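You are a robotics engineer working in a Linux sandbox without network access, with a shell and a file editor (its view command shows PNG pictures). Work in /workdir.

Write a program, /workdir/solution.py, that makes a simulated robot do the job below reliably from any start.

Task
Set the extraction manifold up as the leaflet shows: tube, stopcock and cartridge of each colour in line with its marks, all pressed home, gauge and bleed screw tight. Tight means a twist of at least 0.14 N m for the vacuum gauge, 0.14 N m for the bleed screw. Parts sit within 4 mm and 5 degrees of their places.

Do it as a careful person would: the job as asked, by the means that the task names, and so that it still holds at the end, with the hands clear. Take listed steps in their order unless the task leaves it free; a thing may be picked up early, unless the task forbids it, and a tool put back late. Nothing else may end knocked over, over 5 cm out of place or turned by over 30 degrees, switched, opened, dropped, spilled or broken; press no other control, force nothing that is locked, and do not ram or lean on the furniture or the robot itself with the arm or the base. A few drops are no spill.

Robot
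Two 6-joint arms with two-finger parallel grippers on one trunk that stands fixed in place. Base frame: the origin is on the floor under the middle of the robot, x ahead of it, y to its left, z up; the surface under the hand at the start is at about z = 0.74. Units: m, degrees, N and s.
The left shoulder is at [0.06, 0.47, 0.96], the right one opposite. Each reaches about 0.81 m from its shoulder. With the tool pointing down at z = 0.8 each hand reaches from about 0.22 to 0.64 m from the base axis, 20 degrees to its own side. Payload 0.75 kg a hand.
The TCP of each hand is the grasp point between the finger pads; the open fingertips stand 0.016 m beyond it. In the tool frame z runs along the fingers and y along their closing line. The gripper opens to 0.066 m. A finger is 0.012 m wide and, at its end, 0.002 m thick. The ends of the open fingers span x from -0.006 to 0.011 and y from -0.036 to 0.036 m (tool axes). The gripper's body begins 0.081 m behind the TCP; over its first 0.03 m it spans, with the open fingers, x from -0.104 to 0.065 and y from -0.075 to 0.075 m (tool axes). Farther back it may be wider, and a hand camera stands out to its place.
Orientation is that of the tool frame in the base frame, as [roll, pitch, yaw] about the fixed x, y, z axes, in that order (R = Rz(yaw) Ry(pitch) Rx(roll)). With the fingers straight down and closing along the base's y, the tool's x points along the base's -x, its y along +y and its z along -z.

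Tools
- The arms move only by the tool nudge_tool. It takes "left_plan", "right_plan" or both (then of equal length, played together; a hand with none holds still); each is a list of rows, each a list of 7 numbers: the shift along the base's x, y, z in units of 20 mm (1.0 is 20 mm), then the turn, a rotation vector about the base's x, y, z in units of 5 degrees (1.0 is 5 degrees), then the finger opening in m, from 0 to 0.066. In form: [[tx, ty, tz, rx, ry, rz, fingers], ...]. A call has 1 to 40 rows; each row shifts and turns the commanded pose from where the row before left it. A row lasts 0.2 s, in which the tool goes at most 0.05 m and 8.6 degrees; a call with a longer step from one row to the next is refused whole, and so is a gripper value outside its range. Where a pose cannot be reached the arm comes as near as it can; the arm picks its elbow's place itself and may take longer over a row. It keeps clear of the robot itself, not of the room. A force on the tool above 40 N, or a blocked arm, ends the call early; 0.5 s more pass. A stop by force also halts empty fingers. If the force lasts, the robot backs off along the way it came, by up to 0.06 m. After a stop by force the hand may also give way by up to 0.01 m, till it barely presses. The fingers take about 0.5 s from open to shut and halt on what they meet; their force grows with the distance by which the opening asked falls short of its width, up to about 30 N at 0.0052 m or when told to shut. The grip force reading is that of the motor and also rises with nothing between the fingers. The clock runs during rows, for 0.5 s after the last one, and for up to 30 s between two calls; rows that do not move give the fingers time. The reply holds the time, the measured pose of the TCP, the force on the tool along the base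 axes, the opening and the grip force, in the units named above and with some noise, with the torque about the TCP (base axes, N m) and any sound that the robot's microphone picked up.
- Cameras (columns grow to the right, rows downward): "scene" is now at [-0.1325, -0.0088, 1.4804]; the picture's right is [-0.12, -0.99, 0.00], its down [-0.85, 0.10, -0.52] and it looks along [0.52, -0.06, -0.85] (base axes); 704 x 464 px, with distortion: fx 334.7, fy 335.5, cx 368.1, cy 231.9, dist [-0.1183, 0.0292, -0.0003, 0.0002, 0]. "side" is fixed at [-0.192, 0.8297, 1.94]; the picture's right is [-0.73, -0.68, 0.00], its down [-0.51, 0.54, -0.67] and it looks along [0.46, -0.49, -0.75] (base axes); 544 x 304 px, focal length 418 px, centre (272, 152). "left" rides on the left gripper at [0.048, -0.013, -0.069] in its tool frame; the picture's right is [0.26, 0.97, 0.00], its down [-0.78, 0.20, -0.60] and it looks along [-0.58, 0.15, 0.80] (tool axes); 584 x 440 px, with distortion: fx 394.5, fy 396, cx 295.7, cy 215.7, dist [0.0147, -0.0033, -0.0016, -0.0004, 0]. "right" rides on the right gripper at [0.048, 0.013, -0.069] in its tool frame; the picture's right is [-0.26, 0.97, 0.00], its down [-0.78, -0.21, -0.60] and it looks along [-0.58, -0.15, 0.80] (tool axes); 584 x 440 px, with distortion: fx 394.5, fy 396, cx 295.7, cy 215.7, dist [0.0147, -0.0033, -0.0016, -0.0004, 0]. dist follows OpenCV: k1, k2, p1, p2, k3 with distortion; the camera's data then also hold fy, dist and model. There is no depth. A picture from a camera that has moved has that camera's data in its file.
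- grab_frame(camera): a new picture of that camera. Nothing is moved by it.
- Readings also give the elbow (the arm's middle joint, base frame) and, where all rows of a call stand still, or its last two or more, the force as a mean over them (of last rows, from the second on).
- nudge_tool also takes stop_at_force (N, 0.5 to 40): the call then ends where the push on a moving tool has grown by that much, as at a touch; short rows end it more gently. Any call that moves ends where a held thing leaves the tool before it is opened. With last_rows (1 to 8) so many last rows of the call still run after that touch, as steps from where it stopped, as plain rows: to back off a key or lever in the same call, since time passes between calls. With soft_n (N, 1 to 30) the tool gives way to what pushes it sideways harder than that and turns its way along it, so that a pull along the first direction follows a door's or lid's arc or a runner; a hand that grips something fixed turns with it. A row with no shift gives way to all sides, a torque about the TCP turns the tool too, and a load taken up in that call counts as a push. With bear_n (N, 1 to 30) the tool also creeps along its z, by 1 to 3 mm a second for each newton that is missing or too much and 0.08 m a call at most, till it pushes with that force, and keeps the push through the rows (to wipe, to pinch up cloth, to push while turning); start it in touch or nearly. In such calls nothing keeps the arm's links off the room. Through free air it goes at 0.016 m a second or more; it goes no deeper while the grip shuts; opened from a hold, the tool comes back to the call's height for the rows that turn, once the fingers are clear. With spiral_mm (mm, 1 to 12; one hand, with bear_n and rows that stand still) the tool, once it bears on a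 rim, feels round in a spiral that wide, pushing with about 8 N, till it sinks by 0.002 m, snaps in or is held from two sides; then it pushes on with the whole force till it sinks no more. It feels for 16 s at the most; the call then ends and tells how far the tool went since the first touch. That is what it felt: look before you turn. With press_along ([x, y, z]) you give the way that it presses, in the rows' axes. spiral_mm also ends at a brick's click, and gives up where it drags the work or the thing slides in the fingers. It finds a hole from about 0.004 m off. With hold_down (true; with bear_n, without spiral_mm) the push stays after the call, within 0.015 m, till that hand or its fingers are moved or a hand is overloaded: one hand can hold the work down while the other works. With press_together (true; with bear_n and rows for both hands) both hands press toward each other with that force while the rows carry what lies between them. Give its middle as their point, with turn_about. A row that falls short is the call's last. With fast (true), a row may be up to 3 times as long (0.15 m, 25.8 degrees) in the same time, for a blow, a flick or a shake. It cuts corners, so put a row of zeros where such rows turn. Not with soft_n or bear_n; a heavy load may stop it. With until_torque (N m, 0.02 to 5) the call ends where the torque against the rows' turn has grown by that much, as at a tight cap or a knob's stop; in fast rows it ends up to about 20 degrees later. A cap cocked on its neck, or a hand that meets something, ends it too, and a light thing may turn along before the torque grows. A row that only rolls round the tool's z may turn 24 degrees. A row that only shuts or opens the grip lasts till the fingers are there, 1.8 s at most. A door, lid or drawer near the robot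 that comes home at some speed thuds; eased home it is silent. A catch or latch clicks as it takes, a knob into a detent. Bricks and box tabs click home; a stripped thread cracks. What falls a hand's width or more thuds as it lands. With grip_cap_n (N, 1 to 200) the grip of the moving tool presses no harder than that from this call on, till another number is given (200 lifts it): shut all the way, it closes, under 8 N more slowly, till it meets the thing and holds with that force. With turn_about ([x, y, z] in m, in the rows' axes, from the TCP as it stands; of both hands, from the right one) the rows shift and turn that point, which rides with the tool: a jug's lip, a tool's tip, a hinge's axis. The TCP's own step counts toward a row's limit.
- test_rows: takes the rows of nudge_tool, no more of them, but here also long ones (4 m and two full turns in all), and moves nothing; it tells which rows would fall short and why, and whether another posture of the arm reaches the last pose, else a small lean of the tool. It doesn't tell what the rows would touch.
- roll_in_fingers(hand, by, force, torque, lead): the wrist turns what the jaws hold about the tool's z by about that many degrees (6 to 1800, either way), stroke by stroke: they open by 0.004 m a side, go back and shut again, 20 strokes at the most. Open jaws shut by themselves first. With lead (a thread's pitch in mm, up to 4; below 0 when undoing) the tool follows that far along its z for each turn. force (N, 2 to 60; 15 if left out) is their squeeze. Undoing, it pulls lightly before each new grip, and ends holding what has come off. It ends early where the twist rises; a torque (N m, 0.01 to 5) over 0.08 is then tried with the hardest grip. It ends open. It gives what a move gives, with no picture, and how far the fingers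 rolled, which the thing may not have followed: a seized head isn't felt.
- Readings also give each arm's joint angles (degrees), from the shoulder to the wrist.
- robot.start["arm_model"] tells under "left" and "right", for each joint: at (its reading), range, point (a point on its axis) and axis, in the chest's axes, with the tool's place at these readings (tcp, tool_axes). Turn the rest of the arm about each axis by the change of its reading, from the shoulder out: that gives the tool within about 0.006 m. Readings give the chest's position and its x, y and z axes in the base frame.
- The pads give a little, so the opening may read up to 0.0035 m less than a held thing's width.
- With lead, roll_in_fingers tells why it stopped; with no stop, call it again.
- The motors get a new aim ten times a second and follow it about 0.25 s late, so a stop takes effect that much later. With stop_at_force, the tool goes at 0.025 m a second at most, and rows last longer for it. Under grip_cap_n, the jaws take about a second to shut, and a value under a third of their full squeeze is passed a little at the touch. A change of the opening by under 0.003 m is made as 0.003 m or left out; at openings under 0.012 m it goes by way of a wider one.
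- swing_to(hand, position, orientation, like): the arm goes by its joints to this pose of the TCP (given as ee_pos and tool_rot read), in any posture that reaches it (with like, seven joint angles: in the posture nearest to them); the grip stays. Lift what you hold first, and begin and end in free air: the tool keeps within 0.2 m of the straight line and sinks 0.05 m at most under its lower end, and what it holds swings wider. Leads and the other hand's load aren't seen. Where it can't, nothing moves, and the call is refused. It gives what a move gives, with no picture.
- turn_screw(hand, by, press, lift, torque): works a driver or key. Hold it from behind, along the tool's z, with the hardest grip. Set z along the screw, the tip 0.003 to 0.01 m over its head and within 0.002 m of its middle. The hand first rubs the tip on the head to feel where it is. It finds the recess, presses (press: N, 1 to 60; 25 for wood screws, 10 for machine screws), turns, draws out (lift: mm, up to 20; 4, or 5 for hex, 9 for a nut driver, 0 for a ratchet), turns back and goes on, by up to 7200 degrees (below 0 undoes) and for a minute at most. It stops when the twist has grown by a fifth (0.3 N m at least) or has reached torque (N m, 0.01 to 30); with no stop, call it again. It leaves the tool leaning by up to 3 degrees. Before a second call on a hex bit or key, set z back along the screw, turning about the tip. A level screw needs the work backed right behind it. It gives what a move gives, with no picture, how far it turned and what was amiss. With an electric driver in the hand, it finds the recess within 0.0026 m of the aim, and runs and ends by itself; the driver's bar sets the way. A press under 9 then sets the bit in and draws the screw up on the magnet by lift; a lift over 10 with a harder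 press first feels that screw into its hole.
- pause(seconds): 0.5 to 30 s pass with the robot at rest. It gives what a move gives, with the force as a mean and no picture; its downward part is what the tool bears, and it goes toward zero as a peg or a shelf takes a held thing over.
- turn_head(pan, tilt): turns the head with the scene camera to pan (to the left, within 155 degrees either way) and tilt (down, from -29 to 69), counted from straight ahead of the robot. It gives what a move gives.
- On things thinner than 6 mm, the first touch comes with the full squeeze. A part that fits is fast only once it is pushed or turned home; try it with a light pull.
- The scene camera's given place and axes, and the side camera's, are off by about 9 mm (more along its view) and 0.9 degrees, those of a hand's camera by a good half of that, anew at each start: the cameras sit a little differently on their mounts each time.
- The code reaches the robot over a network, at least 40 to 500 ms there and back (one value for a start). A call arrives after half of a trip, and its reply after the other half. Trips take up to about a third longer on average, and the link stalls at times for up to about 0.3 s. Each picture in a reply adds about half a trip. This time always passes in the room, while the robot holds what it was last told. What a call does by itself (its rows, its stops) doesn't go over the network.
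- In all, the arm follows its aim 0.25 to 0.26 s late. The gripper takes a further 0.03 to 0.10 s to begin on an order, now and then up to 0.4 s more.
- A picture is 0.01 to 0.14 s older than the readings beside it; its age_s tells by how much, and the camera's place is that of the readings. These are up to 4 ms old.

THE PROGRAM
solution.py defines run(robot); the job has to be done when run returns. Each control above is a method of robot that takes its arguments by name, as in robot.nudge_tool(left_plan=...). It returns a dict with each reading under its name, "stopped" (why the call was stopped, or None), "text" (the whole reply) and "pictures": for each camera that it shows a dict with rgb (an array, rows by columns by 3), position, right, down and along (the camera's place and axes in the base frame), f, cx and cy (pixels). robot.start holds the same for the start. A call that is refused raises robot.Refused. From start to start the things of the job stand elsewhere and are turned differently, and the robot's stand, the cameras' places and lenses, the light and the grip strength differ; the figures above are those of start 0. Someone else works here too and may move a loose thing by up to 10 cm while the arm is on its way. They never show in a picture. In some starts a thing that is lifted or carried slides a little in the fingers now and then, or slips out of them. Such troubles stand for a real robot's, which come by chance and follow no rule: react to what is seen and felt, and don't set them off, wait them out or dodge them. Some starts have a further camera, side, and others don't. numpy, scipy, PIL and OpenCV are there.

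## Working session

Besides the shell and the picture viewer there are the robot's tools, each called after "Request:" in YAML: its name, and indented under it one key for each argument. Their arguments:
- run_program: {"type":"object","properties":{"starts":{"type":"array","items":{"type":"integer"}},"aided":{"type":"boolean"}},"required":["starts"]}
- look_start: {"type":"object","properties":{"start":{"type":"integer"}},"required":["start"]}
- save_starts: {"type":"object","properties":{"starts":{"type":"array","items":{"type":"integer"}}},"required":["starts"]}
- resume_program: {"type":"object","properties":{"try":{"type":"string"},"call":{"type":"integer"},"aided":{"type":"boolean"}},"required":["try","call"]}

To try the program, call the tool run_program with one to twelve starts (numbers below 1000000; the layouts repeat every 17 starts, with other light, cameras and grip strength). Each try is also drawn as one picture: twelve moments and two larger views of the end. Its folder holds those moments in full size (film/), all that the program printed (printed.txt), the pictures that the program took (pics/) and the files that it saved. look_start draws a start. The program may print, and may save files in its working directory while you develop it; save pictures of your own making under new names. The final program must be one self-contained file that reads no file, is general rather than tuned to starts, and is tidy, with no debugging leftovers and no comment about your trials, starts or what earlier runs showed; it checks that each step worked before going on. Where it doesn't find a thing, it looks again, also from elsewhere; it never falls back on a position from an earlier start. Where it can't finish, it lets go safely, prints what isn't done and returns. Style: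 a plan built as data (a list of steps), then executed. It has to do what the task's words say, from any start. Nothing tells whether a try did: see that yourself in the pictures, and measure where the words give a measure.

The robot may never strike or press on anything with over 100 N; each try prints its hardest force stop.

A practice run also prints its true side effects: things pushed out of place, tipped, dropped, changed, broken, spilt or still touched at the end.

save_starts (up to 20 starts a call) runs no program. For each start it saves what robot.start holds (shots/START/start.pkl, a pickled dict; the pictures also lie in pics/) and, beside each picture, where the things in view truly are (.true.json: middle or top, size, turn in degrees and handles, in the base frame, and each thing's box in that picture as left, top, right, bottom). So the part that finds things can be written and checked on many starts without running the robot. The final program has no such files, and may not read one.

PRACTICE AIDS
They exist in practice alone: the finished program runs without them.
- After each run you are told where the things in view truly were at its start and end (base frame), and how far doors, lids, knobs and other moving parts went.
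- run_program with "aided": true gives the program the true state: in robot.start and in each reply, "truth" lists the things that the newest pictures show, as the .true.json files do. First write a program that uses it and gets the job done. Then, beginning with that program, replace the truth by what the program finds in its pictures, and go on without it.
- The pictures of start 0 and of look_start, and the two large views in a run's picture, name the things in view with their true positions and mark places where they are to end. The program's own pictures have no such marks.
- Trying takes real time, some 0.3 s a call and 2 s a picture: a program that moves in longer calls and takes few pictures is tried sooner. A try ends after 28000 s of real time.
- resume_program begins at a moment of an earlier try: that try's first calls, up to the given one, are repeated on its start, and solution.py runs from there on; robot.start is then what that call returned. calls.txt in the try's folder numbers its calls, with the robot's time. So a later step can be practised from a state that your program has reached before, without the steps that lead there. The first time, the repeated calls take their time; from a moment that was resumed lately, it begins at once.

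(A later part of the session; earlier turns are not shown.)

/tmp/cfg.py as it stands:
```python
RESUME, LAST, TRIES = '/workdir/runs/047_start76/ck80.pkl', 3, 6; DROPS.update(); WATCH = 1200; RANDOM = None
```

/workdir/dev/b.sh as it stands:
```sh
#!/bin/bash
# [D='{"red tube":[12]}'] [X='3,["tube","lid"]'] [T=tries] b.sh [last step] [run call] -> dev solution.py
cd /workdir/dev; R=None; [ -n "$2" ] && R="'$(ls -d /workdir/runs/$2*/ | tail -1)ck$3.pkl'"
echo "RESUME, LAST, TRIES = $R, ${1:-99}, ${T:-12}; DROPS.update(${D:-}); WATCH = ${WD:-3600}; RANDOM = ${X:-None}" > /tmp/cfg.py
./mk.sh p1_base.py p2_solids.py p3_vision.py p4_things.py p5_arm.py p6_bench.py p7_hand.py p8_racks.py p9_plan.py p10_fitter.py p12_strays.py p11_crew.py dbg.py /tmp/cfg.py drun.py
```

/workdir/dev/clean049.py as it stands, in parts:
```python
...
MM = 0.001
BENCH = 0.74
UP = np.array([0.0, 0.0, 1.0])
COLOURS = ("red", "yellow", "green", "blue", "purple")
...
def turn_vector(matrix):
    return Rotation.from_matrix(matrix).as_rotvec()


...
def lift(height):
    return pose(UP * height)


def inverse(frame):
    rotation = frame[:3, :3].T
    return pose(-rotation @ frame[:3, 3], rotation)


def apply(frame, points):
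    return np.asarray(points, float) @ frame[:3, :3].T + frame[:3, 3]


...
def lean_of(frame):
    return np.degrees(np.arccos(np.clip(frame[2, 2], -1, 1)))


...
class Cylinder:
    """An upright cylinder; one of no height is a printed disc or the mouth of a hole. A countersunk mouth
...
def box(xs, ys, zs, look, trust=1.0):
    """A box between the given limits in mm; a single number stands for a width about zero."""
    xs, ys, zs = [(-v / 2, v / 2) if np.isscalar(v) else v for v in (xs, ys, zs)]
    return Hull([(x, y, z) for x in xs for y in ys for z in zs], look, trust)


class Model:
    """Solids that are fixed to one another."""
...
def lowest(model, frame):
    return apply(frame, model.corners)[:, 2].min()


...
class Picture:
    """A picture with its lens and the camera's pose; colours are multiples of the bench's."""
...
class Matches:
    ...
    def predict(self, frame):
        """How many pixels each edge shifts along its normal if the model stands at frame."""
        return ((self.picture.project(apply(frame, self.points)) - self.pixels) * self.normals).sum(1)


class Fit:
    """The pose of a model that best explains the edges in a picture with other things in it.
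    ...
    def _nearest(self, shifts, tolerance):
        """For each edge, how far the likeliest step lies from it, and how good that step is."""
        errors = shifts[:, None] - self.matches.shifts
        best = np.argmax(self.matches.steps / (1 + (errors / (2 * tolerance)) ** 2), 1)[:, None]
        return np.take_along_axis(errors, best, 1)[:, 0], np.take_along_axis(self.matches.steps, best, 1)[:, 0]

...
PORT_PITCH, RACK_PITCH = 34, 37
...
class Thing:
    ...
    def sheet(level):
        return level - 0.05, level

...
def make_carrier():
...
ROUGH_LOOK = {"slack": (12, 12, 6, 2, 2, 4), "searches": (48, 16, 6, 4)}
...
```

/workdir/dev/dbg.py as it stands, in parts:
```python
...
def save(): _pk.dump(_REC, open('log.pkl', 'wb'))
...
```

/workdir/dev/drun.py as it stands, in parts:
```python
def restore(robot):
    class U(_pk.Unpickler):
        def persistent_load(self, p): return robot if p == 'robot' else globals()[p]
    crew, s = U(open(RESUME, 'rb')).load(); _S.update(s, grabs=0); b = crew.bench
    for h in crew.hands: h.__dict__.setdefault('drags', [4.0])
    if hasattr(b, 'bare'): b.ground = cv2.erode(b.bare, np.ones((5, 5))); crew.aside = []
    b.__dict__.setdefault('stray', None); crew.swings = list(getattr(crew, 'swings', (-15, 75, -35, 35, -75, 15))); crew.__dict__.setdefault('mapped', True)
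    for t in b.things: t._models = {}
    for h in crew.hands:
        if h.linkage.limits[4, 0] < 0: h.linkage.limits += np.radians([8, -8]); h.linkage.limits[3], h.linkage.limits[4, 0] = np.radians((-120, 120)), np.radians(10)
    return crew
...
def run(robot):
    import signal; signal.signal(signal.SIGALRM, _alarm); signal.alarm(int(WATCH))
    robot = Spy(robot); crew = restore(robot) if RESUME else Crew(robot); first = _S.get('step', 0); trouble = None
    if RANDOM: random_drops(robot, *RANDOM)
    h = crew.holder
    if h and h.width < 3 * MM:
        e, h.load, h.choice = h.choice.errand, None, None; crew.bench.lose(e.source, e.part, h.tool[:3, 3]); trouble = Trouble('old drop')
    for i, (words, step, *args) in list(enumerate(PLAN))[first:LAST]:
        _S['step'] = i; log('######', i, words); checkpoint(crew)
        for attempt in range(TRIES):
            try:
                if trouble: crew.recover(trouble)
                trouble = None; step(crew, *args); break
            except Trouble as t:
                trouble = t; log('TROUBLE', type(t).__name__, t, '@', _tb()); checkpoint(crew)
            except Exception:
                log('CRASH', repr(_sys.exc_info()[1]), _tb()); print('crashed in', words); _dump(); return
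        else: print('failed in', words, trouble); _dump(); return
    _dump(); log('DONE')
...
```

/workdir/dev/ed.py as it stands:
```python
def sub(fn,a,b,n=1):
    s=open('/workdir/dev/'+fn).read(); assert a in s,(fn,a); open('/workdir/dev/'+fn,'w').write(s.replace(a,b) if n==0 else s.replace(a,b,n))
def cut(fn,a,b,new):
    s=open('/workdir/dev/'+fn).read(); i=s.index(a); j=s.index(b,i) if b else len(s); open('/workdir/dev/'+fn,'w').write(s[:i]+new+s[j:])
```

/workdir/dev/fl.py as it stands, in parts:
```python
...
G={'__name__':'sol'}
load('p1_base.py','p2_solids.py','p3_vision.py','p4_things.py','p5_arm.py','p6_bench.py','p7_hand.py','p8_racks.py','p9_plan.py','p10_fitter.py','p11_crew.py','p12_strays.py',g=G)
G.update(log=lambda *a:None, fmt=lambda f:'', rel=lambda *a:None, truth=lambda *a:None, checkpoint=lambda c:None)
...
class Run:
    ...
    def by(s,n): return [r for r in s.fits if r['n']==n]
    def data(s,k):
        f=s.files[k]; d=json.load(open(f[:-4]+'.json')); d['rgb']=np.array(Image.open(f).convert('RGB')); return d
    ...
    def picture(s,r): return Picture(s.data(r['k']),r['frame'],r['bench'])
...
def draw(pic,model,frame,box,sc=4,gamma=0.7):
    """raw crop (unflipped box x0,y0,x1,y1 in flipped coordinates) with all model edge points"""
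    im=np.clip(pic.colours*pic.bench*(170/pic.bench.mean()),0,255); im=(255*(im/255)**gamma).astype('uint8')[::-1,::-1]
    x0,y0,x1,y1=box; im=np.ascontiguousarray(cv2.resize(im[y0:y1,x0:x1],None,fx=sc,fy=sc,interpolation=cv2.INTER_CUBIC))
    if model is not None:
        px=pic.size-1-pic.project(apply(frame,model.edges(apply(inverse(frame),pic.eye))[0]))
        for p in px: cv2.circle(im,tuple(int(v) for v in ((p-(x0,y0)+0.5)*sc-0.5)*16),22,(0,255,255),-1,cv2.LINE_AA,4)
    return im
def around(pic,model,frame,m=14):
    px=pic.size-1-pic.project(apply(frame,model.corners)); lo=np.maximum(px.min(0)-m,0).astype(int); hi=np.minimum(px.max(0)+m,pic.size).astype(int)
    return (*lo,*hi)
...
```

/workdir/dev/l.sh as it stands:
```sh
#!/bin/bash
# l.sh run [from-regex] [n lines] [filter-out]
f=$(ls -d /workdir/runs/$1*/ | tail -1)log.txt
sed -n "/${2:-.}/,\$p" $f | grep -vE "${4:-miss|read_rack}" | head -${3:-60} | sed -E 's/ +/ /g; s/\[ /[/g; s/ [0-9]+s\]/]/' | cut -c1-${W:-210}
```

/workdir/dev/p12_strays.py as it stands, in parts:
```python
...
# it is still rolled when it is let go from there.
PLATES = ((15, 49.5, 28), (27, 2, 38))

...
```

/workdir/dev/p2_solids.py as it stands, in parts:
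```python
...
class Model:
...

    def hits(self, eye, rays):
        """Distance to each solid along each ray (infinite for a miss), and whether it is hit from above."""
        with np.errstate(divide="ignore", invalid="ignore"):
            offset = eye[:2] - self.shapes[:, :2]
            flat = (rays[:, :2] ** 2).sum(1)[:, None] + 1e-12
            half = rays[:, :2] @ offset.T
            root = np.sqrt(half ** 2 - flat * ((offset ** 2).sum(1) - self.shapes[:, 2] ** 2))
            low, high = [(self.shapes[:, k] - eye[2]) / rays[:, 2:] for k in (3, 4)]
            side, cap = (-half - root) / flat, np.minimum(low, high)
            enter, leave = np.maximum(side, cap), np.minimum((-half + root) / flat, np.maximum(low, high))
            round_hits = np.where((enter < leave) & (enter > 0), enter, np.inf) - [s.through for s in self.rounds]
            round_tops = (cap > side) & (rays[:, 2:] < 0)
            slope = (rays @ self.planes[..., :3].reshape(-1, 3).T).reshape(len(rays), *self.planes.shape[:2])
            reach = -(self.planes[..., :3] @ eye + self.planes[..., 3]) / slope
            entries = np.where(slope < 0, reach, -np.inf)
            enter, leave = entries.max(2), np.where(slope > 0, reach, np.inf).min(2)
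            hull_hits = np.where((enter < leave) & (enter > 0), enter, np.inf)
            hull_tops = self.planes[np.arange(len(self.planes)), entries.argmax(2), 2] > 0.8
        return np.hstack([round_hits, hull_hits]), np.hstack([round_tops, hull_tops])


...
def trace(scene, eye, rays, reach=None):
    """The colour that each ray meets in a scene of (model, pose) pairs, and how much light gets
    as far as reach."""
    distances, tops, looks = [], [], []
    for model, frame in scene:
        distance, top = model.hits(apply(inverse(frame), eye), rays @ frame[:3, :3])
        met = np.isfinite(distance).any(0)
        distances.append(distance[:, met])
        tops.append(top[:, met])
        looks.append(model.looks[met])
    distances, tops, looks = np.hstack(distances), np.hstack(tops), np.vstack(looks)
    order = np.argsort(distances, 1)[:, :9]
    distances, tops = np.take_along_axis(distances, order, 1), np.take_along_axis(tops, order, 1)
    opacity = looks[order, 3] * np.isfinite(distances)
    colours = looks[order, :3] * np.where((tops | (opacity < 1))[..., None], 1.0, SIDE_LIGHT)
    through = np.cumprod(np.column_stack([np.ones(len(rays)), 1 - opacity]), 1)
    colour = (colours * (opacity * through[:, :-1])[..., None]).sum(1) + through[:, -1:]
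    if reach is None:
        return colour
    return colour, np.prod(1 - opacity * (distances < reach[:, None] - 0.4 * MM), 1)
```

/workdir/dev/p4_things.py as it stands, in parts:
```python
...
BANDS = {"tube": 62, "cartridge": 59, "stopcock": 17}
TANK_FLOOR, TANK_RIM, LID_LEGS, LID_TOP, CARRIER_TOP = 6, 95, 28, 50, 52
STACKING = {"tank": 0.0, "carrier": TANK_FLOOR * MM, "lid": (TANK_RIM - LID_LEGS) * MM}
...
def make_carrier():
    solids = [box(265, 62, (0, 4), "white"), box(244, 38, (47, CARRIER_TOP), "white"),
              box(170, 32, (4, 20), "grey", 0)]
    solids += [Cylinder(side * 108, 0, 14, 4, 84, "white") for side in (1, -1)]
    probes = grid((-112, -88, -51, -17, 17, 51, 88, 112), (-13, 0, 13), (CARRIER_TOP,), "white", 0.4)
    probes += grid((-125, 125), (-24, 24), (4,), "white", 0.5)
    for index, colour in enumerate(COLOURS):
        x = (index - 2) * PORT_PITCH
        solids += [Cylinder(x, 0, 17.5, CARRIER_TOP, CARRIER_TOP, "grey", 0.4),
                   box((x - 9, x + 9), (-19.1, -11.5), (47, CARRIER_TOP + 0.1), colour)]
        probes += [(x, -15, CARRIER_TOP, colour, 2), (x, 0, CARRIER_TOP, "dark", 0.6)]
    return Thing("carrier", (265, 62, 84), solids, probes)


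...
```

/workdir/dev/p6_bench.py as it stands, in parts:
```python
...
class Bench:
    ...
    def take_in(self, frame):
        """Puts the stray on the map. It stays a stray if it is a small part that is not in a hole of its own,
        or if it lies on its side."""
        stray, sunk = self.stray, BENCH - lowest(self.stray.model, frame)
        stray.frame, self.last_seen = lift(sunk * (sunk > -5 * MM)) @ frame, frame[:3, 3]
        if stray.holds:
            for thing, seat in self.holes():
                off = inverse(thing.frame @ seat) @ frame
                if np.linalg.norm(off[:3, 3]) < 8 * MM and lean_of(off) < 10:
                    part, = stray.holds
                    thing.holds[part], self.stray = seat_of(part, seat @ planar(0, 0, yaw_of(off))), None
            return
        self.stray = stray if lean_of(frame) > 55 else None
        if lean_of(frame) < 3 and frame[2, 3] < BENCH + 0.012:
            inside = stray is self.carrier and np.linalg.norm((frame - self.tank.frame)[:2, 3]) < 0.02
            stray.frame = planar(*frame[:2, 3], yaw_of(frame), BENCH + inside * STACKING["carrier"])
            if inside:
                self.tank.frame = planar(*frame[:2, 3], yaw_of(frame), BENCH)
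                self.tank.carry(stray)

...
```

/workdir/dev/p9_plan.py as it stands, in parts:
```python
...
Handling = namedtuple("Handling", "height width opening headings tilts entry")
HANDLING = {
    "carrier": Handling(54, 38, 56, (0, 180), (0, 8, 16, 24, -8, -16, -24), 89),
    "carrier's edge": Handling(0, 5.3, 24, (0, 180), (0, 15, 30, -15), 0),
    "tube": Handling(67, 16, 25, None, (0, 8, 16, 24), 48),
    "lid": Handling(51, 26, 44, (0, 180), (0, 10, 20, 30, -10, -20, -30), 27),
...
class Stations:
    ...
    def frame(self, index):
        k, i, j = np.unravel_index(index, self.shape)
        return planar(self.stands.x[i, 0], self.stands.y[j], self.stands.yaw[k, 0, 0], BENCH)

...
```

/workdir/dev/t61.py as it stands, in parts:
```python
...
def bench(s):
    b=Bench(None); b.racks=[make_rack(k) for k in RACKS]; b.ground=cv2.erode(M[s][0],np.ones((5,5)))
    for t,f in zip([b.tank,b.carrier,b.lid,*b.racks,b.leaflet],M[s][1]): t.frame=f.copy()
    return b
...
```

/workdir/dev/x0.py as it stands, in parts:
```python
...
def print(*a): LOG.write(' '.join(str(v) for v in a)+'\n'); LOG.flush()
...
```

Request:
resume_program:
  try: "047_start76"
  call: 80
  aided: true

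```text
start 76: the program ran to its end; ended at 394 s after 49 calls; force stops 0; side effects: none; picture: runs/050_start76/film.png
truly, at the start (base frame, m): manifold tank middle [0.579, -0.027, 0.787], turned -70.0 degrees; tube carrier middle [0.392, 0.092, 0.782], turned 76.0 degrees; manifold lid middle [0.398, -0.257, 0.765], turned -93.0 degrees; red collection tube middle [0.533, 0.259, 0.781], turned -79.0 degrees; yellow collection tube middle [0.512, 0.368, 0.781], turned -79.0 degrees; green collection tube middle [0.54, 0.223, 0.781], turned -79.0 degrees; blue collection tube middle [0.519, 0.332, 0.781], turned -79.0 degrees; purple collection tube middle [0.526, 0.295, 0.781], turned -79.0 degrees; red stopcock middle [0.491, -0.336, 0.766], turned -89.0 degrees; red cartridge middle [0.634, 0.292, 0.781], turned -80.0 degrees; yellow stopcock middle [0.491, -0.373, 0.766], turned -89.0 degrees; yellow cartridge middle [0.654, 0.182, 0.781], turned -80.0 degrees; green stopcock middle [0.49, -0.262, 0.766], turned -89.0 degrees; green cartridge middle [0.64, 0.255, 0.781], turned -80.0 degrees; blue stopcock middle [0.492, -0.41, 0.766], turned -89.0 degrees; blue cartridge middle [0.627, 0.328, 0.781], turned -80.0 degrees
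truly, at the end (base frame, m): manifold tank middle [0.481, 0.059, 0.787], turned -98.0 degrees; tube carrier middle [0.34, 0.106, 0.761], turned 85.0 degrees; manifold lid middle [0.556, -0.537, 0.765], turned -165.0 degrees; red collection tube middle [0.533, 0.259, 0.781], turned -79.0 degrees; yellow collection tube middle [0.512, 0.368, 0.781], turned -79.0 degrees; green collection tube middle [0.54, 0.223, 0.781], turned -79.0 degrees; blue collection tube middle [0.519, 0.332, 0.781], turned -79.0 degrees; purple collection tube middle [0.526, 0.295, 0.781], turned -79.0 degrees; red stopcock middle [0.491, -0.336, 0.766], turned -89.0 degrees; red cartridge middle [0.634, 0.292, 0.781], turned -80.0 degrees; yellow stopcock middle [0.491, -0.373, 0.766], turned -89.0 degrees; yellow cartridge middle [0.654, 0.182, 0.781], turned -80.0 degrees; green stopcock middle [0.49, -0.262, 0.766], turned -89.0 degrees; green cartridge middle [0.64, 0.255, 0.781], turned -80.0 degrees; blue stopcock middle [0.492, -0.41, 0.766], turned -89.0 degrees; blue cartridge middle [0.627, 0.328, 0.781], turned -80.0 degrees
failed in set the carrier into the tank the carrier was not found
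```

```bash
cd /workdir/dev; W=170 ./l.sh 050 . 75 'miss|read_rack|nudge.*go<|CK' | awk 'NR<48'; ls ../runs/050*/p*.jpg | head -30 | xargs -n1 basename | tr '\n' ' '
```

```text
[80] ###### 2 set the carrier into the tank
[82] fit p32 surplus<search<retrieve<fit s0.75 w0.61 d1.40 n415 ch [0.8 -1.2 -1.1] [0.2 -0.2 -0.1]
[84] fit p33 surplus<search<retrieve<fit s0.92 w0.77 d1.57 n318 ch [-1.4 2.4 -2.4] [0.5 0. 0.2]
[84] GUESS 0.00 [0.61 0.55] (383.1 101.8 778.8|-83.5 -76.9 57.2) lean 106 low 5.0
[84] GUESS 0.00 [0.54 0.53] (377.0 101.5 767.7|-66.6 -61.5 67.7) lean 84 low -4.3
[84] GUESS 0.00 [0.48 0.53] (376.1 102.4 768.1|-65.7 -60.4 68.3) lean 83 low -3.5
[84] GUESS 0.00 [0.5 0.48] (373.2 98.9 741.2|-54.2 -46.6 74.9) lean 66 low -31.1
[84] GUESS 0.00 [0.39 0.45] (359.8 101.8 732.3|-39.3 -35.7 79.2) lean 49 low -31.2
[84] GUESS 0.00 [0.58 0.73] (335.9 104.5 725.6|-18.7 -17.4 83.0) lean 23 low -27.3
[84] GUESS 0.00 [0.4 0.74] (325.3 105.1 725.1|-9.1 -8.2 84.3) lean 11 low -20.9
[84] GUESS 0.00 [0.53 0.77] (313.4 106.9 728.6|1.5 0.6 84.8) lean 1 low -13.4
[84] GUESS 0.00 [0.64 0.74] (303.0 107.6 733.4|11.6 10.0 84.4) lean 14 low -15.1
[84] GUESS 0.00 [0.54 0.63] (292.1 108.9 742.6|24.4 20.9 82.9) lean 29 low -14.8
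[84] GUESS 0.00 [0.38 0.56] (287.3 109.0 748.6|32.0 28.6 80.9) lean 39 low -11.5
[84] GUESS 0.00 [0.3 0.46] (280.6 114.4 766.9|47.0 41.0 78.5) lean 57 low -3.0
[84] GUESS 0.00 [0.3 0.34] (280.6 113.4 776.8|59.3 54.6 71.0) lean 74 low 5.5
[84] GUESS 0.00 [0.21 0.44] (277.9 114.9 791.1|73.2 67.3 61.1) lean 93 low 14.8
[84] GUESS 0.00 [0.31 0.22] (278.7 113.9 813.4|78.1 73.2 58.7) lean 100 low 37.3
[84] FOUND carrier (383.1 101.8 778.8|-83.5 -76.9 57.2) lean 106 centre [0.338 0.106 0.769]
[84] TRUE tube carrier [0.34, 0.106, 0.761] 85.0 105 [0.719, 0.802]
[84] RESCUE left cost 0.64 to None (520.0 520.0 754.6|-0.0 -43.5 174.7) grip (-2.0 -21.0 49.5|-90.0 0.0 0.0) tool (329.8 104.6 780.1|123.8 113.0 16.6) leans 16 90
[86] fit p34 find<look<sight<fetch s0.51 w0.22 d1.07 n310 ch [2.4 -5.5 -1.4] [0. -0.1 -0. ]
[86] TROUBLE Lost the carrier was not found @ look:1284<sight:1833<fetch:1887<retrieve:2701<fit:2590
[89] fit p35 surplus<search<retrieve<recover s0.83 w0.63 d1.23 n416 ch [1.4 -0.5 -2.5] [0.6 -0.2 -0.2]
[91] fit p36 surplus<search<retrieve<recover s0.75 w0.55 d1.29 n315 ch [-1.6 -1.4 -2.3] [0.4 0.2 0.2]
[91] GUESS 0.00 [0.49 0.41] (383.4 102.2 779.3|-82.6 -77.1 56.8) lean 106 low 4.2
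[91] GUESS 0.00 [0.42 0.41] (380.0 100.4 753.5|-63.5 -57.9 69.7) lean 79 low -17.0
[91] GUESS 0.00 [0.42 0.39] (378.5 100.1 754.1|-62.2 -56.2 70.5) lean 77 low -16.7
[91] GUESS 0.00 [0.42 0.41] (376.8 102.0 755.5|-59.9 -54.9 71.2) lean 75 low -15.0
[91] GUESS 0.00 [0.41 0.36] (349.1 102.9 727.7|-30.7 -27.6 81.9) lean 38 low -32.2
[91] GUESS 0.00 [0.31 0.4 ] (341.1 103.5 725.6|-24.9 -22.5 82.3) lean 31 low -30.3
[91] GUESS 0.00 [0.46 0.45] (329.8 104.7 724.2|-14.1 -12.7 84.1) lean 17 low -25.4
[91] GUESS 0.00 [0.49 0.54] (315.2 105.9 726.4|-0.8 -0.6 84.9) lean 1 low -14.3
[91] GUESS 0.00 [0.44 0.43] (304.6 106.7 730.8|8.8 8.2 84.9) lean 11 low -15.1
[91] GUESS 0.00 [0.43 0.33] (293.2 107.7 739.5|22.1 20.5 83.1) lean 28 low -15.3
[91] GUESS 0.00 [0.42 0.36] (281.3 108.9 759.1|43.8 39.6 78.8) lean 54 low -7.5
[91] GUESS 0.00 [0.36 0.33] (280.2 110.9 764.9|47.2 41.7 77.5) lean 58 low -3.7
[91] GUESS 0.00 [0.33 0.25] (272.4 112.1 769.2|58.6 50.6 74.2) lean 71 low -5.4
[91] GUESS 0.00 [0.29 0.37] (274.4 108.9 796.0|75.1 72.8 62.8) lean 97 low 21.8
[91] GUESS 0.00 [0.44 0.41] (284.8 108.6 813.2|90.8 82.5 53.3) lean 115 low 30.1
[93] fit p37 surplus<search<retrieve<recover s0.80 w0.67 d1.26 n426 ch [1.3 -0.6 -1.8] [0.2 -0.2 -0.1]
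[93] GUESS 0.00 [0.48 0.58] (382.7 102.9 777.8|-82.1 -75.4 57.8) lean 104 low 5.1
[93] GUESS 0.00 [0.38 0.62] (380.9 100.1 763.9|-72.3 -66.0 64.7) lean 91 low -7.7
[93] GUESS 0.00 [0.39 0.55] (378.1 101.1 756.8|-64.6 -58.5 68.9) lean 81 low -13.9
[93] GUESS 0.00 [0.34 0.47] (370.0 102.0 756.1|-52.4 -45.6 75.1) lean 64 low -14.4
[93] GUESS 0.00 [0.33 0.35] (360.0 102.1 733.1|-39.8 -36.2 79.3) lean 49 low -30.6
[93] GUESS 0.00 [0.37 0.44] (341.6 103.1 726.4|-25.7 -22.9 82.0) lean 31 low -30.3
p032.jpg p033.jpg p034.jpg p035.jpg p036.jpg p037.jpg p038.jpg p039.jpg p040.jpg p041.jpg p042.jpg p043.jpg p044.jpg p045.jpg p046.jpg p047.jpg p048.jpg p049.jpg p050.jpg p051.jpg p052.jpg 
```

```bash
cd /workdir/dev; grep -E 'find<look|FOUND|TROUBLE' ../runs/050*/log.txt | cut -c1-150; python - <<'E'
from fl import *
R=Run('050')
ims=[]
for n in (34,38):
    r=[x for x in R.by(n) if x['who'].startswith('find')]
    if not r: continue
    r=r[0]; pic=Picture(R.data(r['k']+1),r['frame'],r['bench'])
    ims.append(draw(pic,None,None,(0,0,584,440),1,1.0)); ims.append(cv2.imread(R.d+'/p%03d.jpg'%n)[...,::-1])
sheet(ims,2)
E
```

```text
[84 225s] FOUND carrier (383.1 101.8 778.8|-83.5 -76.9 57.2) lean 106 centre [0.338 0.106 0.769]
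[86 236s]    fit p34 find<look<sight<fetch s0.51 w0.22 d1.07 n310 ch [ 2.4 -5.5 -1.4] [ 0.  -0.1 -0. ]
[86 236s] TROUBLE Lost the carrier was not found @ look:1284<sight:1833<fetch:1887<retrieve:2701<fit:2590
[96 276s] FOUND carrier (383.0 100.9 776.9|-83.4 -76.5 57.0) lean 106 centre [0.338 0.105 0.768]
[99 294s]    fit p39 find<look<sight<fetch s0.55 w0.20 d0.92 n348 ch [ 2.8 -5.4 -0.9] [ 0.1 -0.3  0.1]
[99 294s] TROUBLE Lost the carrier was not found @ look:1284<sight:1833<fetch:1887<retrieve:2701<recover:2730
[104 308s] FOUND carrier (383.9 100.8 776.7|-83.6 -76.1 57.7) lean 106 centre [0.339 0.105 0.768]
[106 317s]    fit p42 find<look<sight<fetch s0.56 w0.18 d1.03 n338 ch [ 3.9 -7.3 -0.3] [ 0.  -0.  -0.1]
[106 317s] TROUBLE Lost the carrier was not found @ look:1284<sight:1833<fetch:1887<retrieve:2701<recover:2730
[111 329s] FOUND carrier (382.8 101.4 780.0|-84.2 -77.8 56.5) lean 107 centre [0.338 0.105 0.77 ]
[113 340s]    fit p45 find<look<sight<fetch s0.44 w0.29 d1.06 n297 ch [ 0.5 -4.5 -1.8] [ 0.  -0.3 -0.5]
[113 340s] TROUBLE Lost the carrier was not found @ look:1284<sight:1833<fetch:1887<retrieve:2701<recover:2730
[120 364s] FOUND carrier (383.2 100.3 774.5|-81.5 -74.4 58.7) lean 103 centre [0.338 0.105 0.767]
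[122 371s]    fit p49 find<look<sight<fetch s0.63 w0.23 d0.89 n358 ch [ 4.2 -5.6 -0.5] [-0.1 -0.2  0.1]
[122 371s] TROUBLE Lost the carrier was not found @ look:1284<sight:1833<fetch:1887<retrieve:2701<recover:2730
[127 384s] FOUND carrier (383.7 100.4 776.4|-83.5 -76.0 57.7) lean 105 centre [0.339 0.105 0.768]
[129 394s]    fit p52 find<look<sight<fetch s0.56 w0.20 d1.01 n379 ch [ 4.4 -6.9 -0.5] [-0.1 -0.1 -0.1]
[129 394s] TROUBLE Lost the carrier was not found @ look:1284<sight:1833<fetch:1887<retrieve:2701<recover:2730
```

View /tmp/a.png

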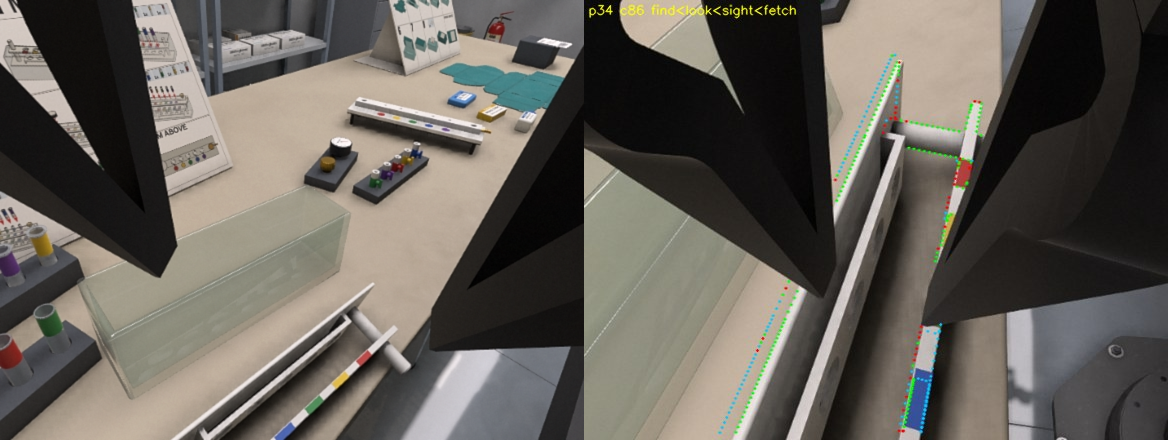

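```bash
cd /workdir/dev; cat > t83.py <<'E'
from fl import *
R=Run('050')
def fmt(f): return '(%.1f %.1f %.1f|%.1f %.1f %.1f)' % (*f[:3, 3] * 1e3, *np.degrees(turn_vector(f[:3, :3])))
base=[s for s in make_carrier().solids if s.look!='grey' or isinstance(s,Cylinder)]
recs=[r for r in R.fits if r['n']>0 and r['who'].startswith('find<look')]
pics=[Picture(R.data(r['k']),r['frame'],r['bench']) for r in recs]
def score(sol,starts,manner):
    m=Model(sol); return [Fit(p,m,r['others'],g,**manner) for p,r,g in zip(pics,recs,starts)]
for label,mid in (('old',box(170,32,(4,20),'grey',0)),('plate',box(180,32,(15,20),'white',0))):
    fits=score(base+[mid],[lift(BENCH-lowest(Model(base),r['guess']))@r['guess'] for r in recs],ROUGH_LOOK)
    print(label,[('%.2f/%.2f'%(f.support,f.weakest)) for f in fits],[round(lean_of(f.frame),1) for f in fits],[round((lowest(Model(base),f.frame)-BENCH)*1e3,1) for f in fits])
m=Model(base+[box(180,32,(15,20),'white')])
sheet([draw(pics[k],m,fits[k].frame,(120,20,480,330),2,0.6) for k in (0,4)],2)
E
python t83.py
```

```text
old ['0.54/0.13', '0.58/0.11', '0.52/0.16', '0.53/0.32', '0.61/0.11', '0.50/0.11'] [np.float64(105.3), np.float64(105.3), np.float64(104.6), np.float64(105.8), np.float64(103.2), np.float64(104.7)] [np.float64(7.3), np.float64(7.0), np.float64(7.3), np.float64(4.3), np.float64(6.6), np.float64(6.8)]
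plate ['0.50/0.32', '0.58/0.11', '0.52/0.12', '0.44/0.15', '0.54/0.11', '0.48/0.12'] [np.float64(104.8), np.float64(105.4), np.float64(104.5), np.float64(106.1), np.float64(102.2), np.float64(104.7)] [np.float64(3.7), np.float64(7.2), np.float64(7.3), np.float64(4.0), np.float64(5.8), np.float64(6.8)]
```

View /tmp/a.png

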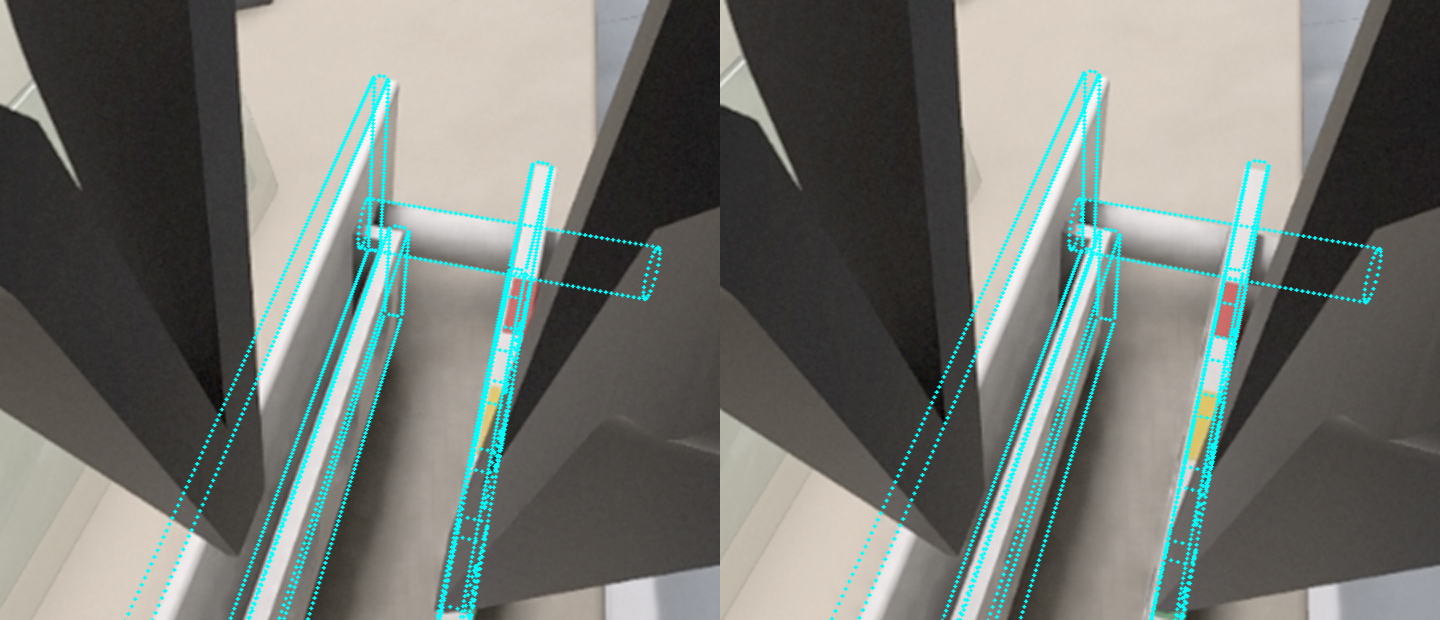

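```bash
cd /workdir/dev; cat > /tmp/e.py <<'E'
from ed import *
sub('p2_solids.py','def hits(self, eye, rays):','def hits(self, eye, rays, up=UP):')
sub('p2_solids.py','''hull_tops = self.planes[np.arange(len(self.planes)), entries.argmax(2), 2] > 0.8''','''hull_tops = (self.planes[..., :3] @ up)[np.arange(len(self.planes)), entries.argmax(2)] > 0.8''')
sub('p2_solids.py','''model.hits(apply(inverse(frame), eye), rays @ frame[:3, :3])
        met''','''model.hits(apply(inverse(frame), eye), rays @ frame[:3, :3], frame[2, :3])
        met''')
E
PYTHONPATH=. python /tmp/e.py; cat > t83.py <<'E'
from fl import *
R=Run('050')
base=[s for s in make_carrier().solids if s.look!='grey' or isinstance(s,Cylinder)]
recs=[r for r in R.fits if r['n']>0 and r['who'].startswith('find<look')]
pics=[Picture(R.data(r['k']),r['frame'],r['bench']) for r in recs]
def score(sol,starts,manner):
    m=Model(sol); return [Fit(p,m,r['others'],g,**manner) for p,r,g in zip(pics,recs,starts)]
st=[lift(BENCH-lowest(Model(base),r['guess']))@r['guess'] for r in recs]
for label,mid in (('old',box(170,32,(4,20),'grey',0)),('plate',box(180,32,(15,20),'white',0))):
    fits=score(base+[mid],st,ROUGH_LOOK)
    print(label,[('%.2f/%.2f'%(f.support,f.weakest)) for f in fits],np.round([lean_of(f.frame) for f in fits],1),np.round([(lowest(Model(base),f.frame)-BENCH)*1e3 for f in fits],1))
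m=Model(base+[box(180,32,(15,20),'white')])
sheet([draw(pics[k],m,fits[k].frame,(120,20,480,330),2,0.6) for k in (0,4)],2)
E
python t83.py
```

```text
old ['0.81/0.42', '0.70/0.29', '0.70/0.30', '0.80/0.51', '0.78/0.19', '0.67/0.23'] [104.6 105.5 104.4 105.5 103.2 104.5] [-7.4 -5.  -4.2 -7.3 -5.  -4. ]
plate ['0.81/0.42', '0.70/0.19', '0.66/0.17', '0.80/0.45', '0.75/0.19', '0.67/0.23'] [104.6 104.8 104.6 105.5 103.2 104.5] [-7.4 -4.1 -4.1 -7.1 -5.  -4. ]
```

View /tmp/a.png

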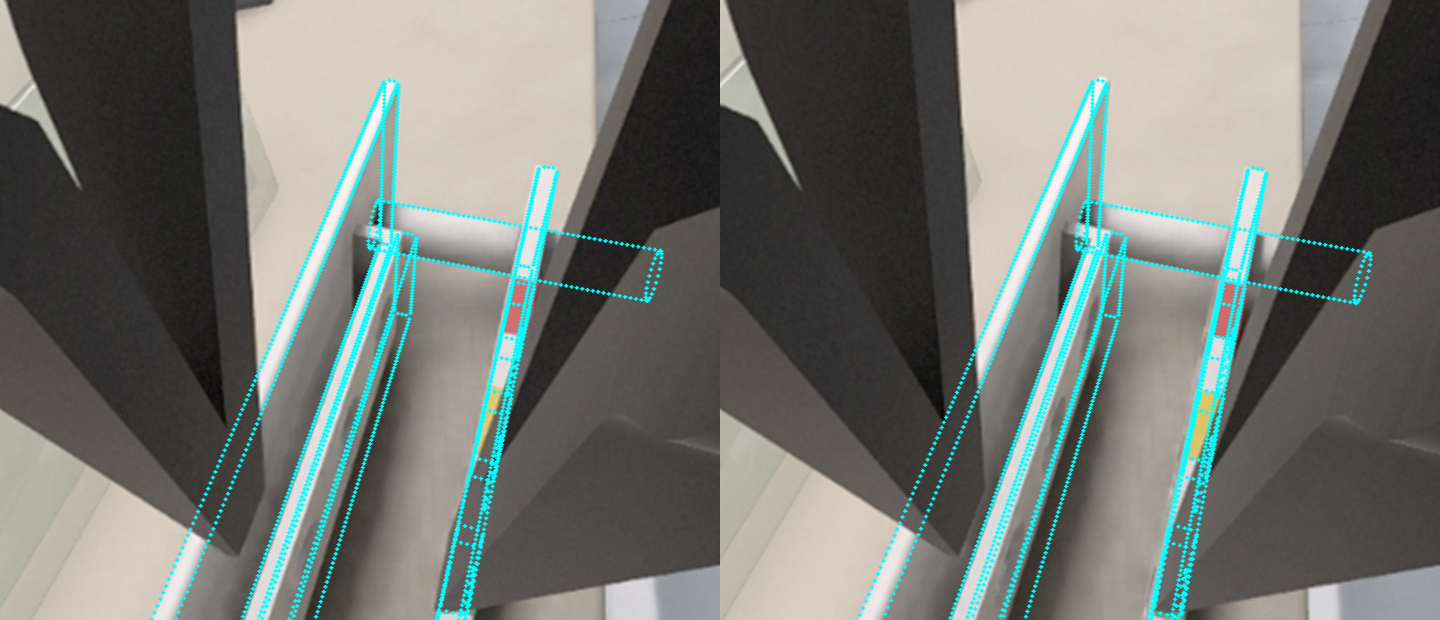

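```bash
cd /workdir/dev; cat > t83.py <<'E'
from fl import *
R=Run('050')
recs=[r for r in R.fits if r['n']>0 and r['who'].startswith('find<look')][:4]
pics=[Picture(R.data(r['k']),r['frame'],r['bench']) for r in recs]
def build(p):
    s=[box(265,p['bw'],(0,p['bt']),'white'),box(244,p['tw'],(p['t0'],p['t1']),'white'),box(p['ml'],p['mw'],(p['m0'],p['m1']),'white')]
    s+=[Cylinder(side*108,0,14,4,84,'white') for side in (1,-1)]
    for i,c in enumerate(COLOURS):
        x=(i-2)*PORT_PITCH; s+=[Cylinder(x,0,17.5,p['t1'],p['t1'],'grey',0.4),box((x-p['cw'],x+p['cw']),(-p['tw']/2-0.1,-11.5),(p['t0'],p['t1']+0.1),c)]
    return Model(s)
p=dict(bw=62,bt=4,tw=38,t0=47,t1=52,ml=176,mw=32,m0=13,m1=17,cw=9)
m=build(p); st=[Fit(q,m,r['others'],lift(BENCH-lowest(m,r['guess']))@r['guess'],**ROUGH_LOOK).frame for q,r in zip(pics,recs)]
def score(p):
    m=build(p); fits=[Fit(q,m,r['others'],g,(3,3,4,1.5,1.5,1),searches=(8,4)) for q,r,g in zip(pics,recs,st)]
    low=np.array([(lowest(m,f.frame)-BENCH)*1e3 for f in fits])
    def tight(f):
        e,q=f._nearest(f.matches.predict(f.frame),1.0); return ((q>0.12)*np.exp(-e**2/2)*f.matches.trust).sum()/f.matches.trust.sum()
    return np.mean([tight(f) for f in fits])-0.001*np.mean(low**2),fits,low
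best,fits,low=score(p); print(best,low)
for step in (1,1,0.5):
    for k in list(p)+['T','M']:
        for d in (step,-step):
            for _ in range(4):
                q=dict(p)
                for kk in {'T':('t0','t1'),'M':('m0','m1')}.get(k,(k,)): q[kk]+=d*(2 if k in('bw','tw','mw','ml') else 1)
                s,f,l=score(q)
                if s<=best+0.002: break
                best,p,fits,low=s,q,f,l
    st=[f.frame for f in fits]; best,fits,low=score(p); print('%.3f'%best,p,low.round(1),[('%.2f/%.2f'%(f.support,f.weakest)) for f in fits],np.round([lean_of(f.frame) for f in fits],1))
sheet([draw(pics[k],build(p),fits[k].frame,(200,20,440,330),2,0.6) for k in (0,3)],2)
E
time python t83.py
```

```text
0.5227536198781161 [-5.521 -4.925 -4.958 -5.584]
0.661 {'bw': 54, 'bt': 4, 'tw': 38, 't0': 47, 't1': 53, 'ml': 176, 'mw': 32, 'm0': 13, 'm1': 17, 'cw': 9} [-3.5 -3.2 -2.5 -3.6] ['0.75/0.46', '0.71/0.41', '0.77/0.51', '0.73/0.44'] [106.3 106.8 105.6 107. ]
0.693 {'bw': 52, 'bt': 4, 'tw': 38, 't0': 47, 't1': 53, 'ml': 176, 'mw': 30, 'm0': 13, 'm1': 17, 'cw': 9} [-2.1 -1.3 -1.6 -1.6] ['0.80/0.49', '0.77/0.48', '0.74/0.46', '0.79/0.53'] [105.8 105.1 106.5 105.3]
0.757 {'bw': 51.0, 'bt': 3.5, 'tw': 39.0, 't0': 47, 't1': 53, 'ml': 175.0, 'mw': 30, 'm0': 13, 'm1': 17, 'cw': 9} [-1.8 -1.6 -1.2  0.2] ['0.78/0.47', '0.81/0.56', '0.82/0.53', '0.75/0.38'] [105.  105.5 105.7 105.9]
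real	0m28.754s
user	0m56.449s
sys	0m0.108s
```

```bash
cd /workdir/dev; python - <<'E'
from fl import *
R=Run('047_start76')
recs=[r for r in R.fits if r['n']>0 and r['call']<80 and len(r['model'].solids)==15 and r['who'].startswith(('find','glance'))]
print([(r['n'],r['who'][:18]) for r in recs])
R2=Run('050'); r2=[r for r in R2.fits if r['n']==-2][0]
ims=[]
r=recs[0]; pic=R.picture(r); ims.append(draw(pic,None,None,around(pic,r['model'],r['result'],6),2,0.8))
p2=Picture(R2.data(r2['ks'][1]),r2['frames'][1],r2['bench']); ims.append(draw(p2,None,None,around(p2,r['model'],r2['result'],6),2,0.8))
H=max(i.shape[0] for i in ims); Image.fromarray(np.hstack([np.pad(i,((0,H-i.shape[0]),(0,4),(0,0))) for i in ims])).save('/tmp/a.png')
E
```

```text
[(3, 'find<seek<find_thi'), (10, 'find<seek<find_thi'), (18, 'find<seek<find_thi'), (27, 'find<seek<inspect<'), (28, 'find<look<approach'), (29, 'glance<look<line_u'), (30, 'glance<look<line_u')]
```

View /tmp/a.png

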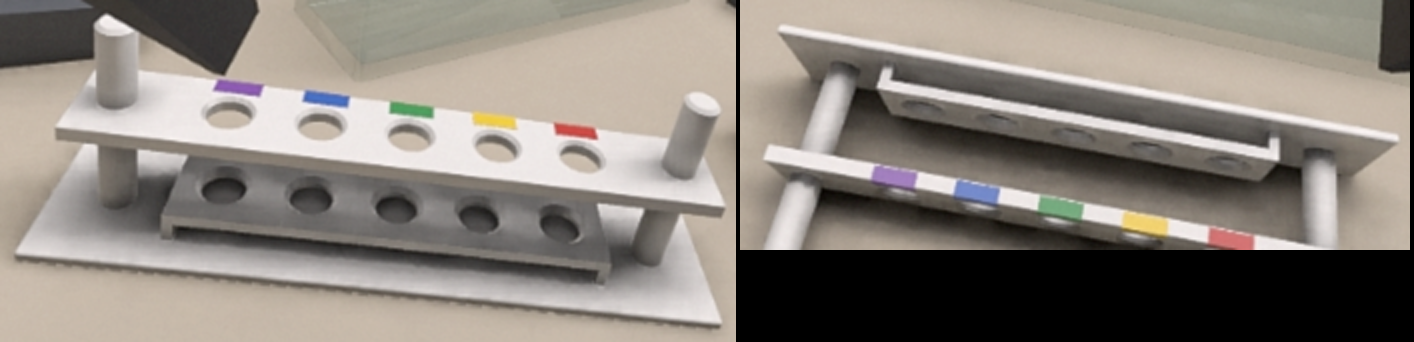

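```bash
cd /workdir/dev; cat > t83.py <<'E'
from fl import *
R=Run('050'); V=[]
for r in [r for r in R.fits if r['n']>0 and r['who'].startswith('find<look')][:3]: V.append([R.picture(r),r['others'],lift(BENCH-0.005-lowest(r['model'],r['guess']))@r['guess']])
for r in [r for r in R.fits if r['n']==-2 and r['result'] is not None][:2]:
    for k,f,s in zip(r['ks'],r['frames'],r['scenes']): V.append([Picture(R.data(k),f,r['bench']),s,lift(-0.005)@r['result']])
ns=len(V); R=Run('047_start76')
for r in R.fits:
    if r['n'] in (3,10,27,28,30) and len(r['model'].solids)==15: V.append([R.picture(r),r['others'],r['result']])
def build(p):
    s=[box(265,62.5,(0,p['bt']),'white'),box(p['tl'],p['tw'],(p['t0'],p['t1']),'white'),box(p['ml'],p['mw'],(p['m0'],p['m1']),'white',0)]
    s+=[Cylinder(side*108,0,14,4,84,'white') for side in (1,-1)]
    for i,c in enumerate(COLOURS):
        x=(i-2)*PORT_PITCH; s+=[Cylinder(x,0,17.5,p['t1'],p['t1'],'grey',0.4),box((x-p['cw'],x+p['cw']),(-p['tw']/2-0.1,-11.5),(p['t0'],p['t1']+0.1),c)]
    return Model(s)
p=dict(bt=4,tl=244,tw=38,t0=47,t1=52,ml=172,mw=30,m0=13,m1=17,cw=9)
m=build(p)
for v in V: v[2]=Fit(v[0],m,v[1],v[2],(5,5,5,2,2,2),searches=(16,8,4)).frame
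def tight(f):
    e,q=f._nearest(f.matches.predict(f.frame),1.0); return ((q>0.12)*np.exp(-e**2/2)*f.matches.trust).sum()/f.matches.trust.sum()
def score(p):
    m=build(p); fits=[Fit(q,m,o,g,(3,3,3,1.5,1.5,1),searches=(6,4)) for q,o,g in V]
    return np.mean([tight(f) for f in fits]),fits
def show(): print('%.3f'%best,p,' '.join('%.2f/%.2f'%(f.support,f.weakest) for f in fits),np.round([(lowest(build(p),f.frame)-BENCH)*1e3 for f in fits],1))
best,fits=score(p); show()
for step in (1,0.5):
    for k in ['T']+[k for k in p if k[0]!='m']:
        for d in (step,-step):
            for _ in range(4):
                q=dict(p)
                for kk in {'T':('t0','t1')}.get(k,(k,)): q[kk]+=d*(2 if k in('tw','tl') else 1)
                s,f=score(q)
                if s<=best+0.002: break
                best,p,fits=s,q,f
    for v,f in zip(V,fits): v[2]=f.frame
    best,fits=score(p); show()
E
time python t83.py
```

```text
0.653 {'bt': 4, 'tl': 244, 'tw': 38, 't0': 47, 't1': 52, 'ml': 172, 'mw': 30, 'm0': 13, 'm1': 17, 'cw': 9} 0.84/0.25 0.66/0.23 0.69/0.32 0.77/0.45 0.65/0.38 0.76/0.41 0.68/0.36 0.97/0.92 0.30/0.09 0.42/0.10 0.96/0.86 0.86/0.74 [ -7.   -4.6  -5.    0.8  -2.8   0.1  -5.9  -2.1 -14.8  -8.7   0.   -0.8]
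0.704 {'bt': 3, 'tl': 244, 'tw': 38, 't0': 45, 't1': 51, 'ml': 172, 'mw': 30, 'm0': 13, 'm1': 17, 'cw': 9} 0.83/0.55 0.82/0.55 0.80/0.43 0.83/0.68 0.80/0.39 0.75/0.42 0.80/0.30 0.95/0.90 0.25/0.12 0.42/0.11 0.96/0.84 0.86/0.75 [ -1.7   0.4   1.2   1.4  -1.1   0.5  -3.8  -0.7 -15.8  -8.    0.8   0.2]
0.707 {'bt': 3, 'tl': 244, 'tw': 38, 't0': 44.5, 't1': 50.5, 'ml': 172, 'mw': 30, 'm0': 13, 'm1': 17, 'cw': 9} 0.83/0.56 0.72/0.28 0.84/0.55 0.83/0.68 0.80/0.40 0.77/0.43 0.82/0.38 0.94/0.86 0.26/0.11 0.43/0.11 0.95/0.69 0.87/0.76 [  0.2   1.4   1.9   2.6   0.4   1.2  -1.2  -0.2 -15.6  -6.7   0.8   0.6]
real	0m20.622s
user	0m26.157s
sys	0m0.091s
```

```bash
cd /workdir/dev; cat > /tmp/e.py <<'E'
from ed import *
sub('p4_things.py','6, 95, 28, 50, 52','6, 95, 28, 50, 51')
sub('p4_things.py','''box(265, 62, (0, 4), "white"), box(244, 38, (47, CARRIER_TOP), "white"),
              box(170, 32, (4, 20), "grey", 0)]''','''box(265, 62.5, (0, 3), "white"), box(244, 38, (45, CARRIER_TOP), "white"),
              box(172, 30, (3, 17), "grey", 0)]''')
sub('p4_things.py','Cylinder(side * 108, 0, 14, 4, 84','Cylinder(side * 108, 0, 14, 3, 84')
sub('p4_things.py','(47, CARRIER_TOP + 0.1)','(45, CARRIER_TOP + 0.1)')
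sub('p9_plan.py','"carrier": Handling(54,','"carrier": Handling(53,')
sub('p9_plan.py','Handling(0, 5.3, 24','Handling(0, 5, 24')
sub('p9_plan.py','(0, 8, 16, 24), 48)','(0, 8, 16, 24), 47)')
sub('p12_strays.py','PLATES = ((15, 49.5, 28), (27, 2, 38))','PLATES = ((15, 48, 28), (27, 1.5, 38))')
sub('p6_bench.py','lift(sunk * (sunk > -5 * MM)) @ frame','lift(sunk * (sunk > (-5 if stray.holds else -9) * MM)) @ frame')
sub('drun.py','''    for t in b.things: t._models = {}''' if False else '''    h = crew.holder''','''    if RESUME: c = make_carrier(); crew.bench.carrier.solids, crew.bench.carrier.own_probes, crew.bench.carrier._models = c.solids, c.own_probes, {}
    h = crew.holder''')
E
PYTHONPATH=. python /tmp/e.py; WD=1200 T=6 ./b.sh 3 047_start76 80 && echo ok
```

```text
ok
```

Request:
resume_program:
  try: "047_start76"
  call: 80
  aided: true

```text
start 76: the program ran to its end; ended at 391 s after 70 calls; force stops 0; side effects: none; picture: runs/051_start76/film.png
truly, at the start (base frame, m): manifold tank middle [0.579, -0.027, 0.787], turned -70.0 degrees; tube carrier middle [0.392, 0.092, 0.782], turned 76.0 degrees; manifold lid middle [0.398, -0.257, 0.765], turned -93.0 degrees; red collection tube middle [0.533, 0.259, 0.781], turned -79.0 degrees; yellow collection tube middle [0.512, 0.368, 0.781], turned -79.0 degrees; green collection tube middle [0.54, 0.223, 0.781], turned -79.0 degrees; blue collection tube middle [0.519, 0.332, 0.781], turned -79.0 degrees; purple collection tube middle [0.526, 0.295, 0.781], turned -79.0 degrees; red stopcock middle [0.491, -0.336, 0.766], turned -89.0 degrees; red cartridge middle [0.634, 0.292, 0.781], turned -80.0 degrees; yellow stopcock middle [0.491, -0.373, 0.766], turned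 -89.0 degrees; yellow cartridge middle [0.654, 0.182, 0.781], turned -80.0 degrees; green stopcock middle [0.49, -0.262, 0.766], turned -89.0 degrees; green cartridge middle [0.64, 0.255, 0.781], turned -80.0 degrees; blue stopcock middle [0.492, -0.41, 0.766], turned -89.0 degrees; blue cartridge middle [0.627, 0.328, 0.781], turned -80.0 degrees
truly, at the end (base frame, m): manifold tank middle [0.482, 0.059, 0.787], turned -98.0 degrees; tube carrier middle [0.481, 0.058, 0.788], turned -98.0 degrees; manifold lid middle [0.556, -0.537, 0.765], turned -165.0 degrees; red collection tube middle [0.533, 0.259, 0.781], turned -79.0 degrees; yellow collection tube middle [0.512, 0.368, 0.781], turned -79.0 degrees; green collection tube middle [0.54, 0.223, 0.781], turned -79.0 degrees; blue collection tube middle [0.518, 0.332, 0.781], turned -78.0 degrees; purple collection tube middle [0.526, 0.295, 0.781], turned -79.0 degrees; red stopcock middle [0.491, -0.336, 0.766], turned -89.0 degrees; red cartridge middle [0.634, 0.292, 0.781], turned -80.0 degrees; yellow stopcock middle [0.491, -0.373, 0.766], turned -89.0 degrees; yellow cartridge middle [0.654, 0.182, 0.781], turned -80.0 degrees; green cartridge middle [0.64, 0.255, 0.781], turned -80.0 degrees; blue stopcock middle [0.492, -0.41, 0.766], turned -89.0 degrees; blue cartridge middle [0.627, 0.328, 0.781], turned -80.0 degrees; purple stopcock middle [0.49, -0.299, 0.766], turned -89.0 degrees
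```

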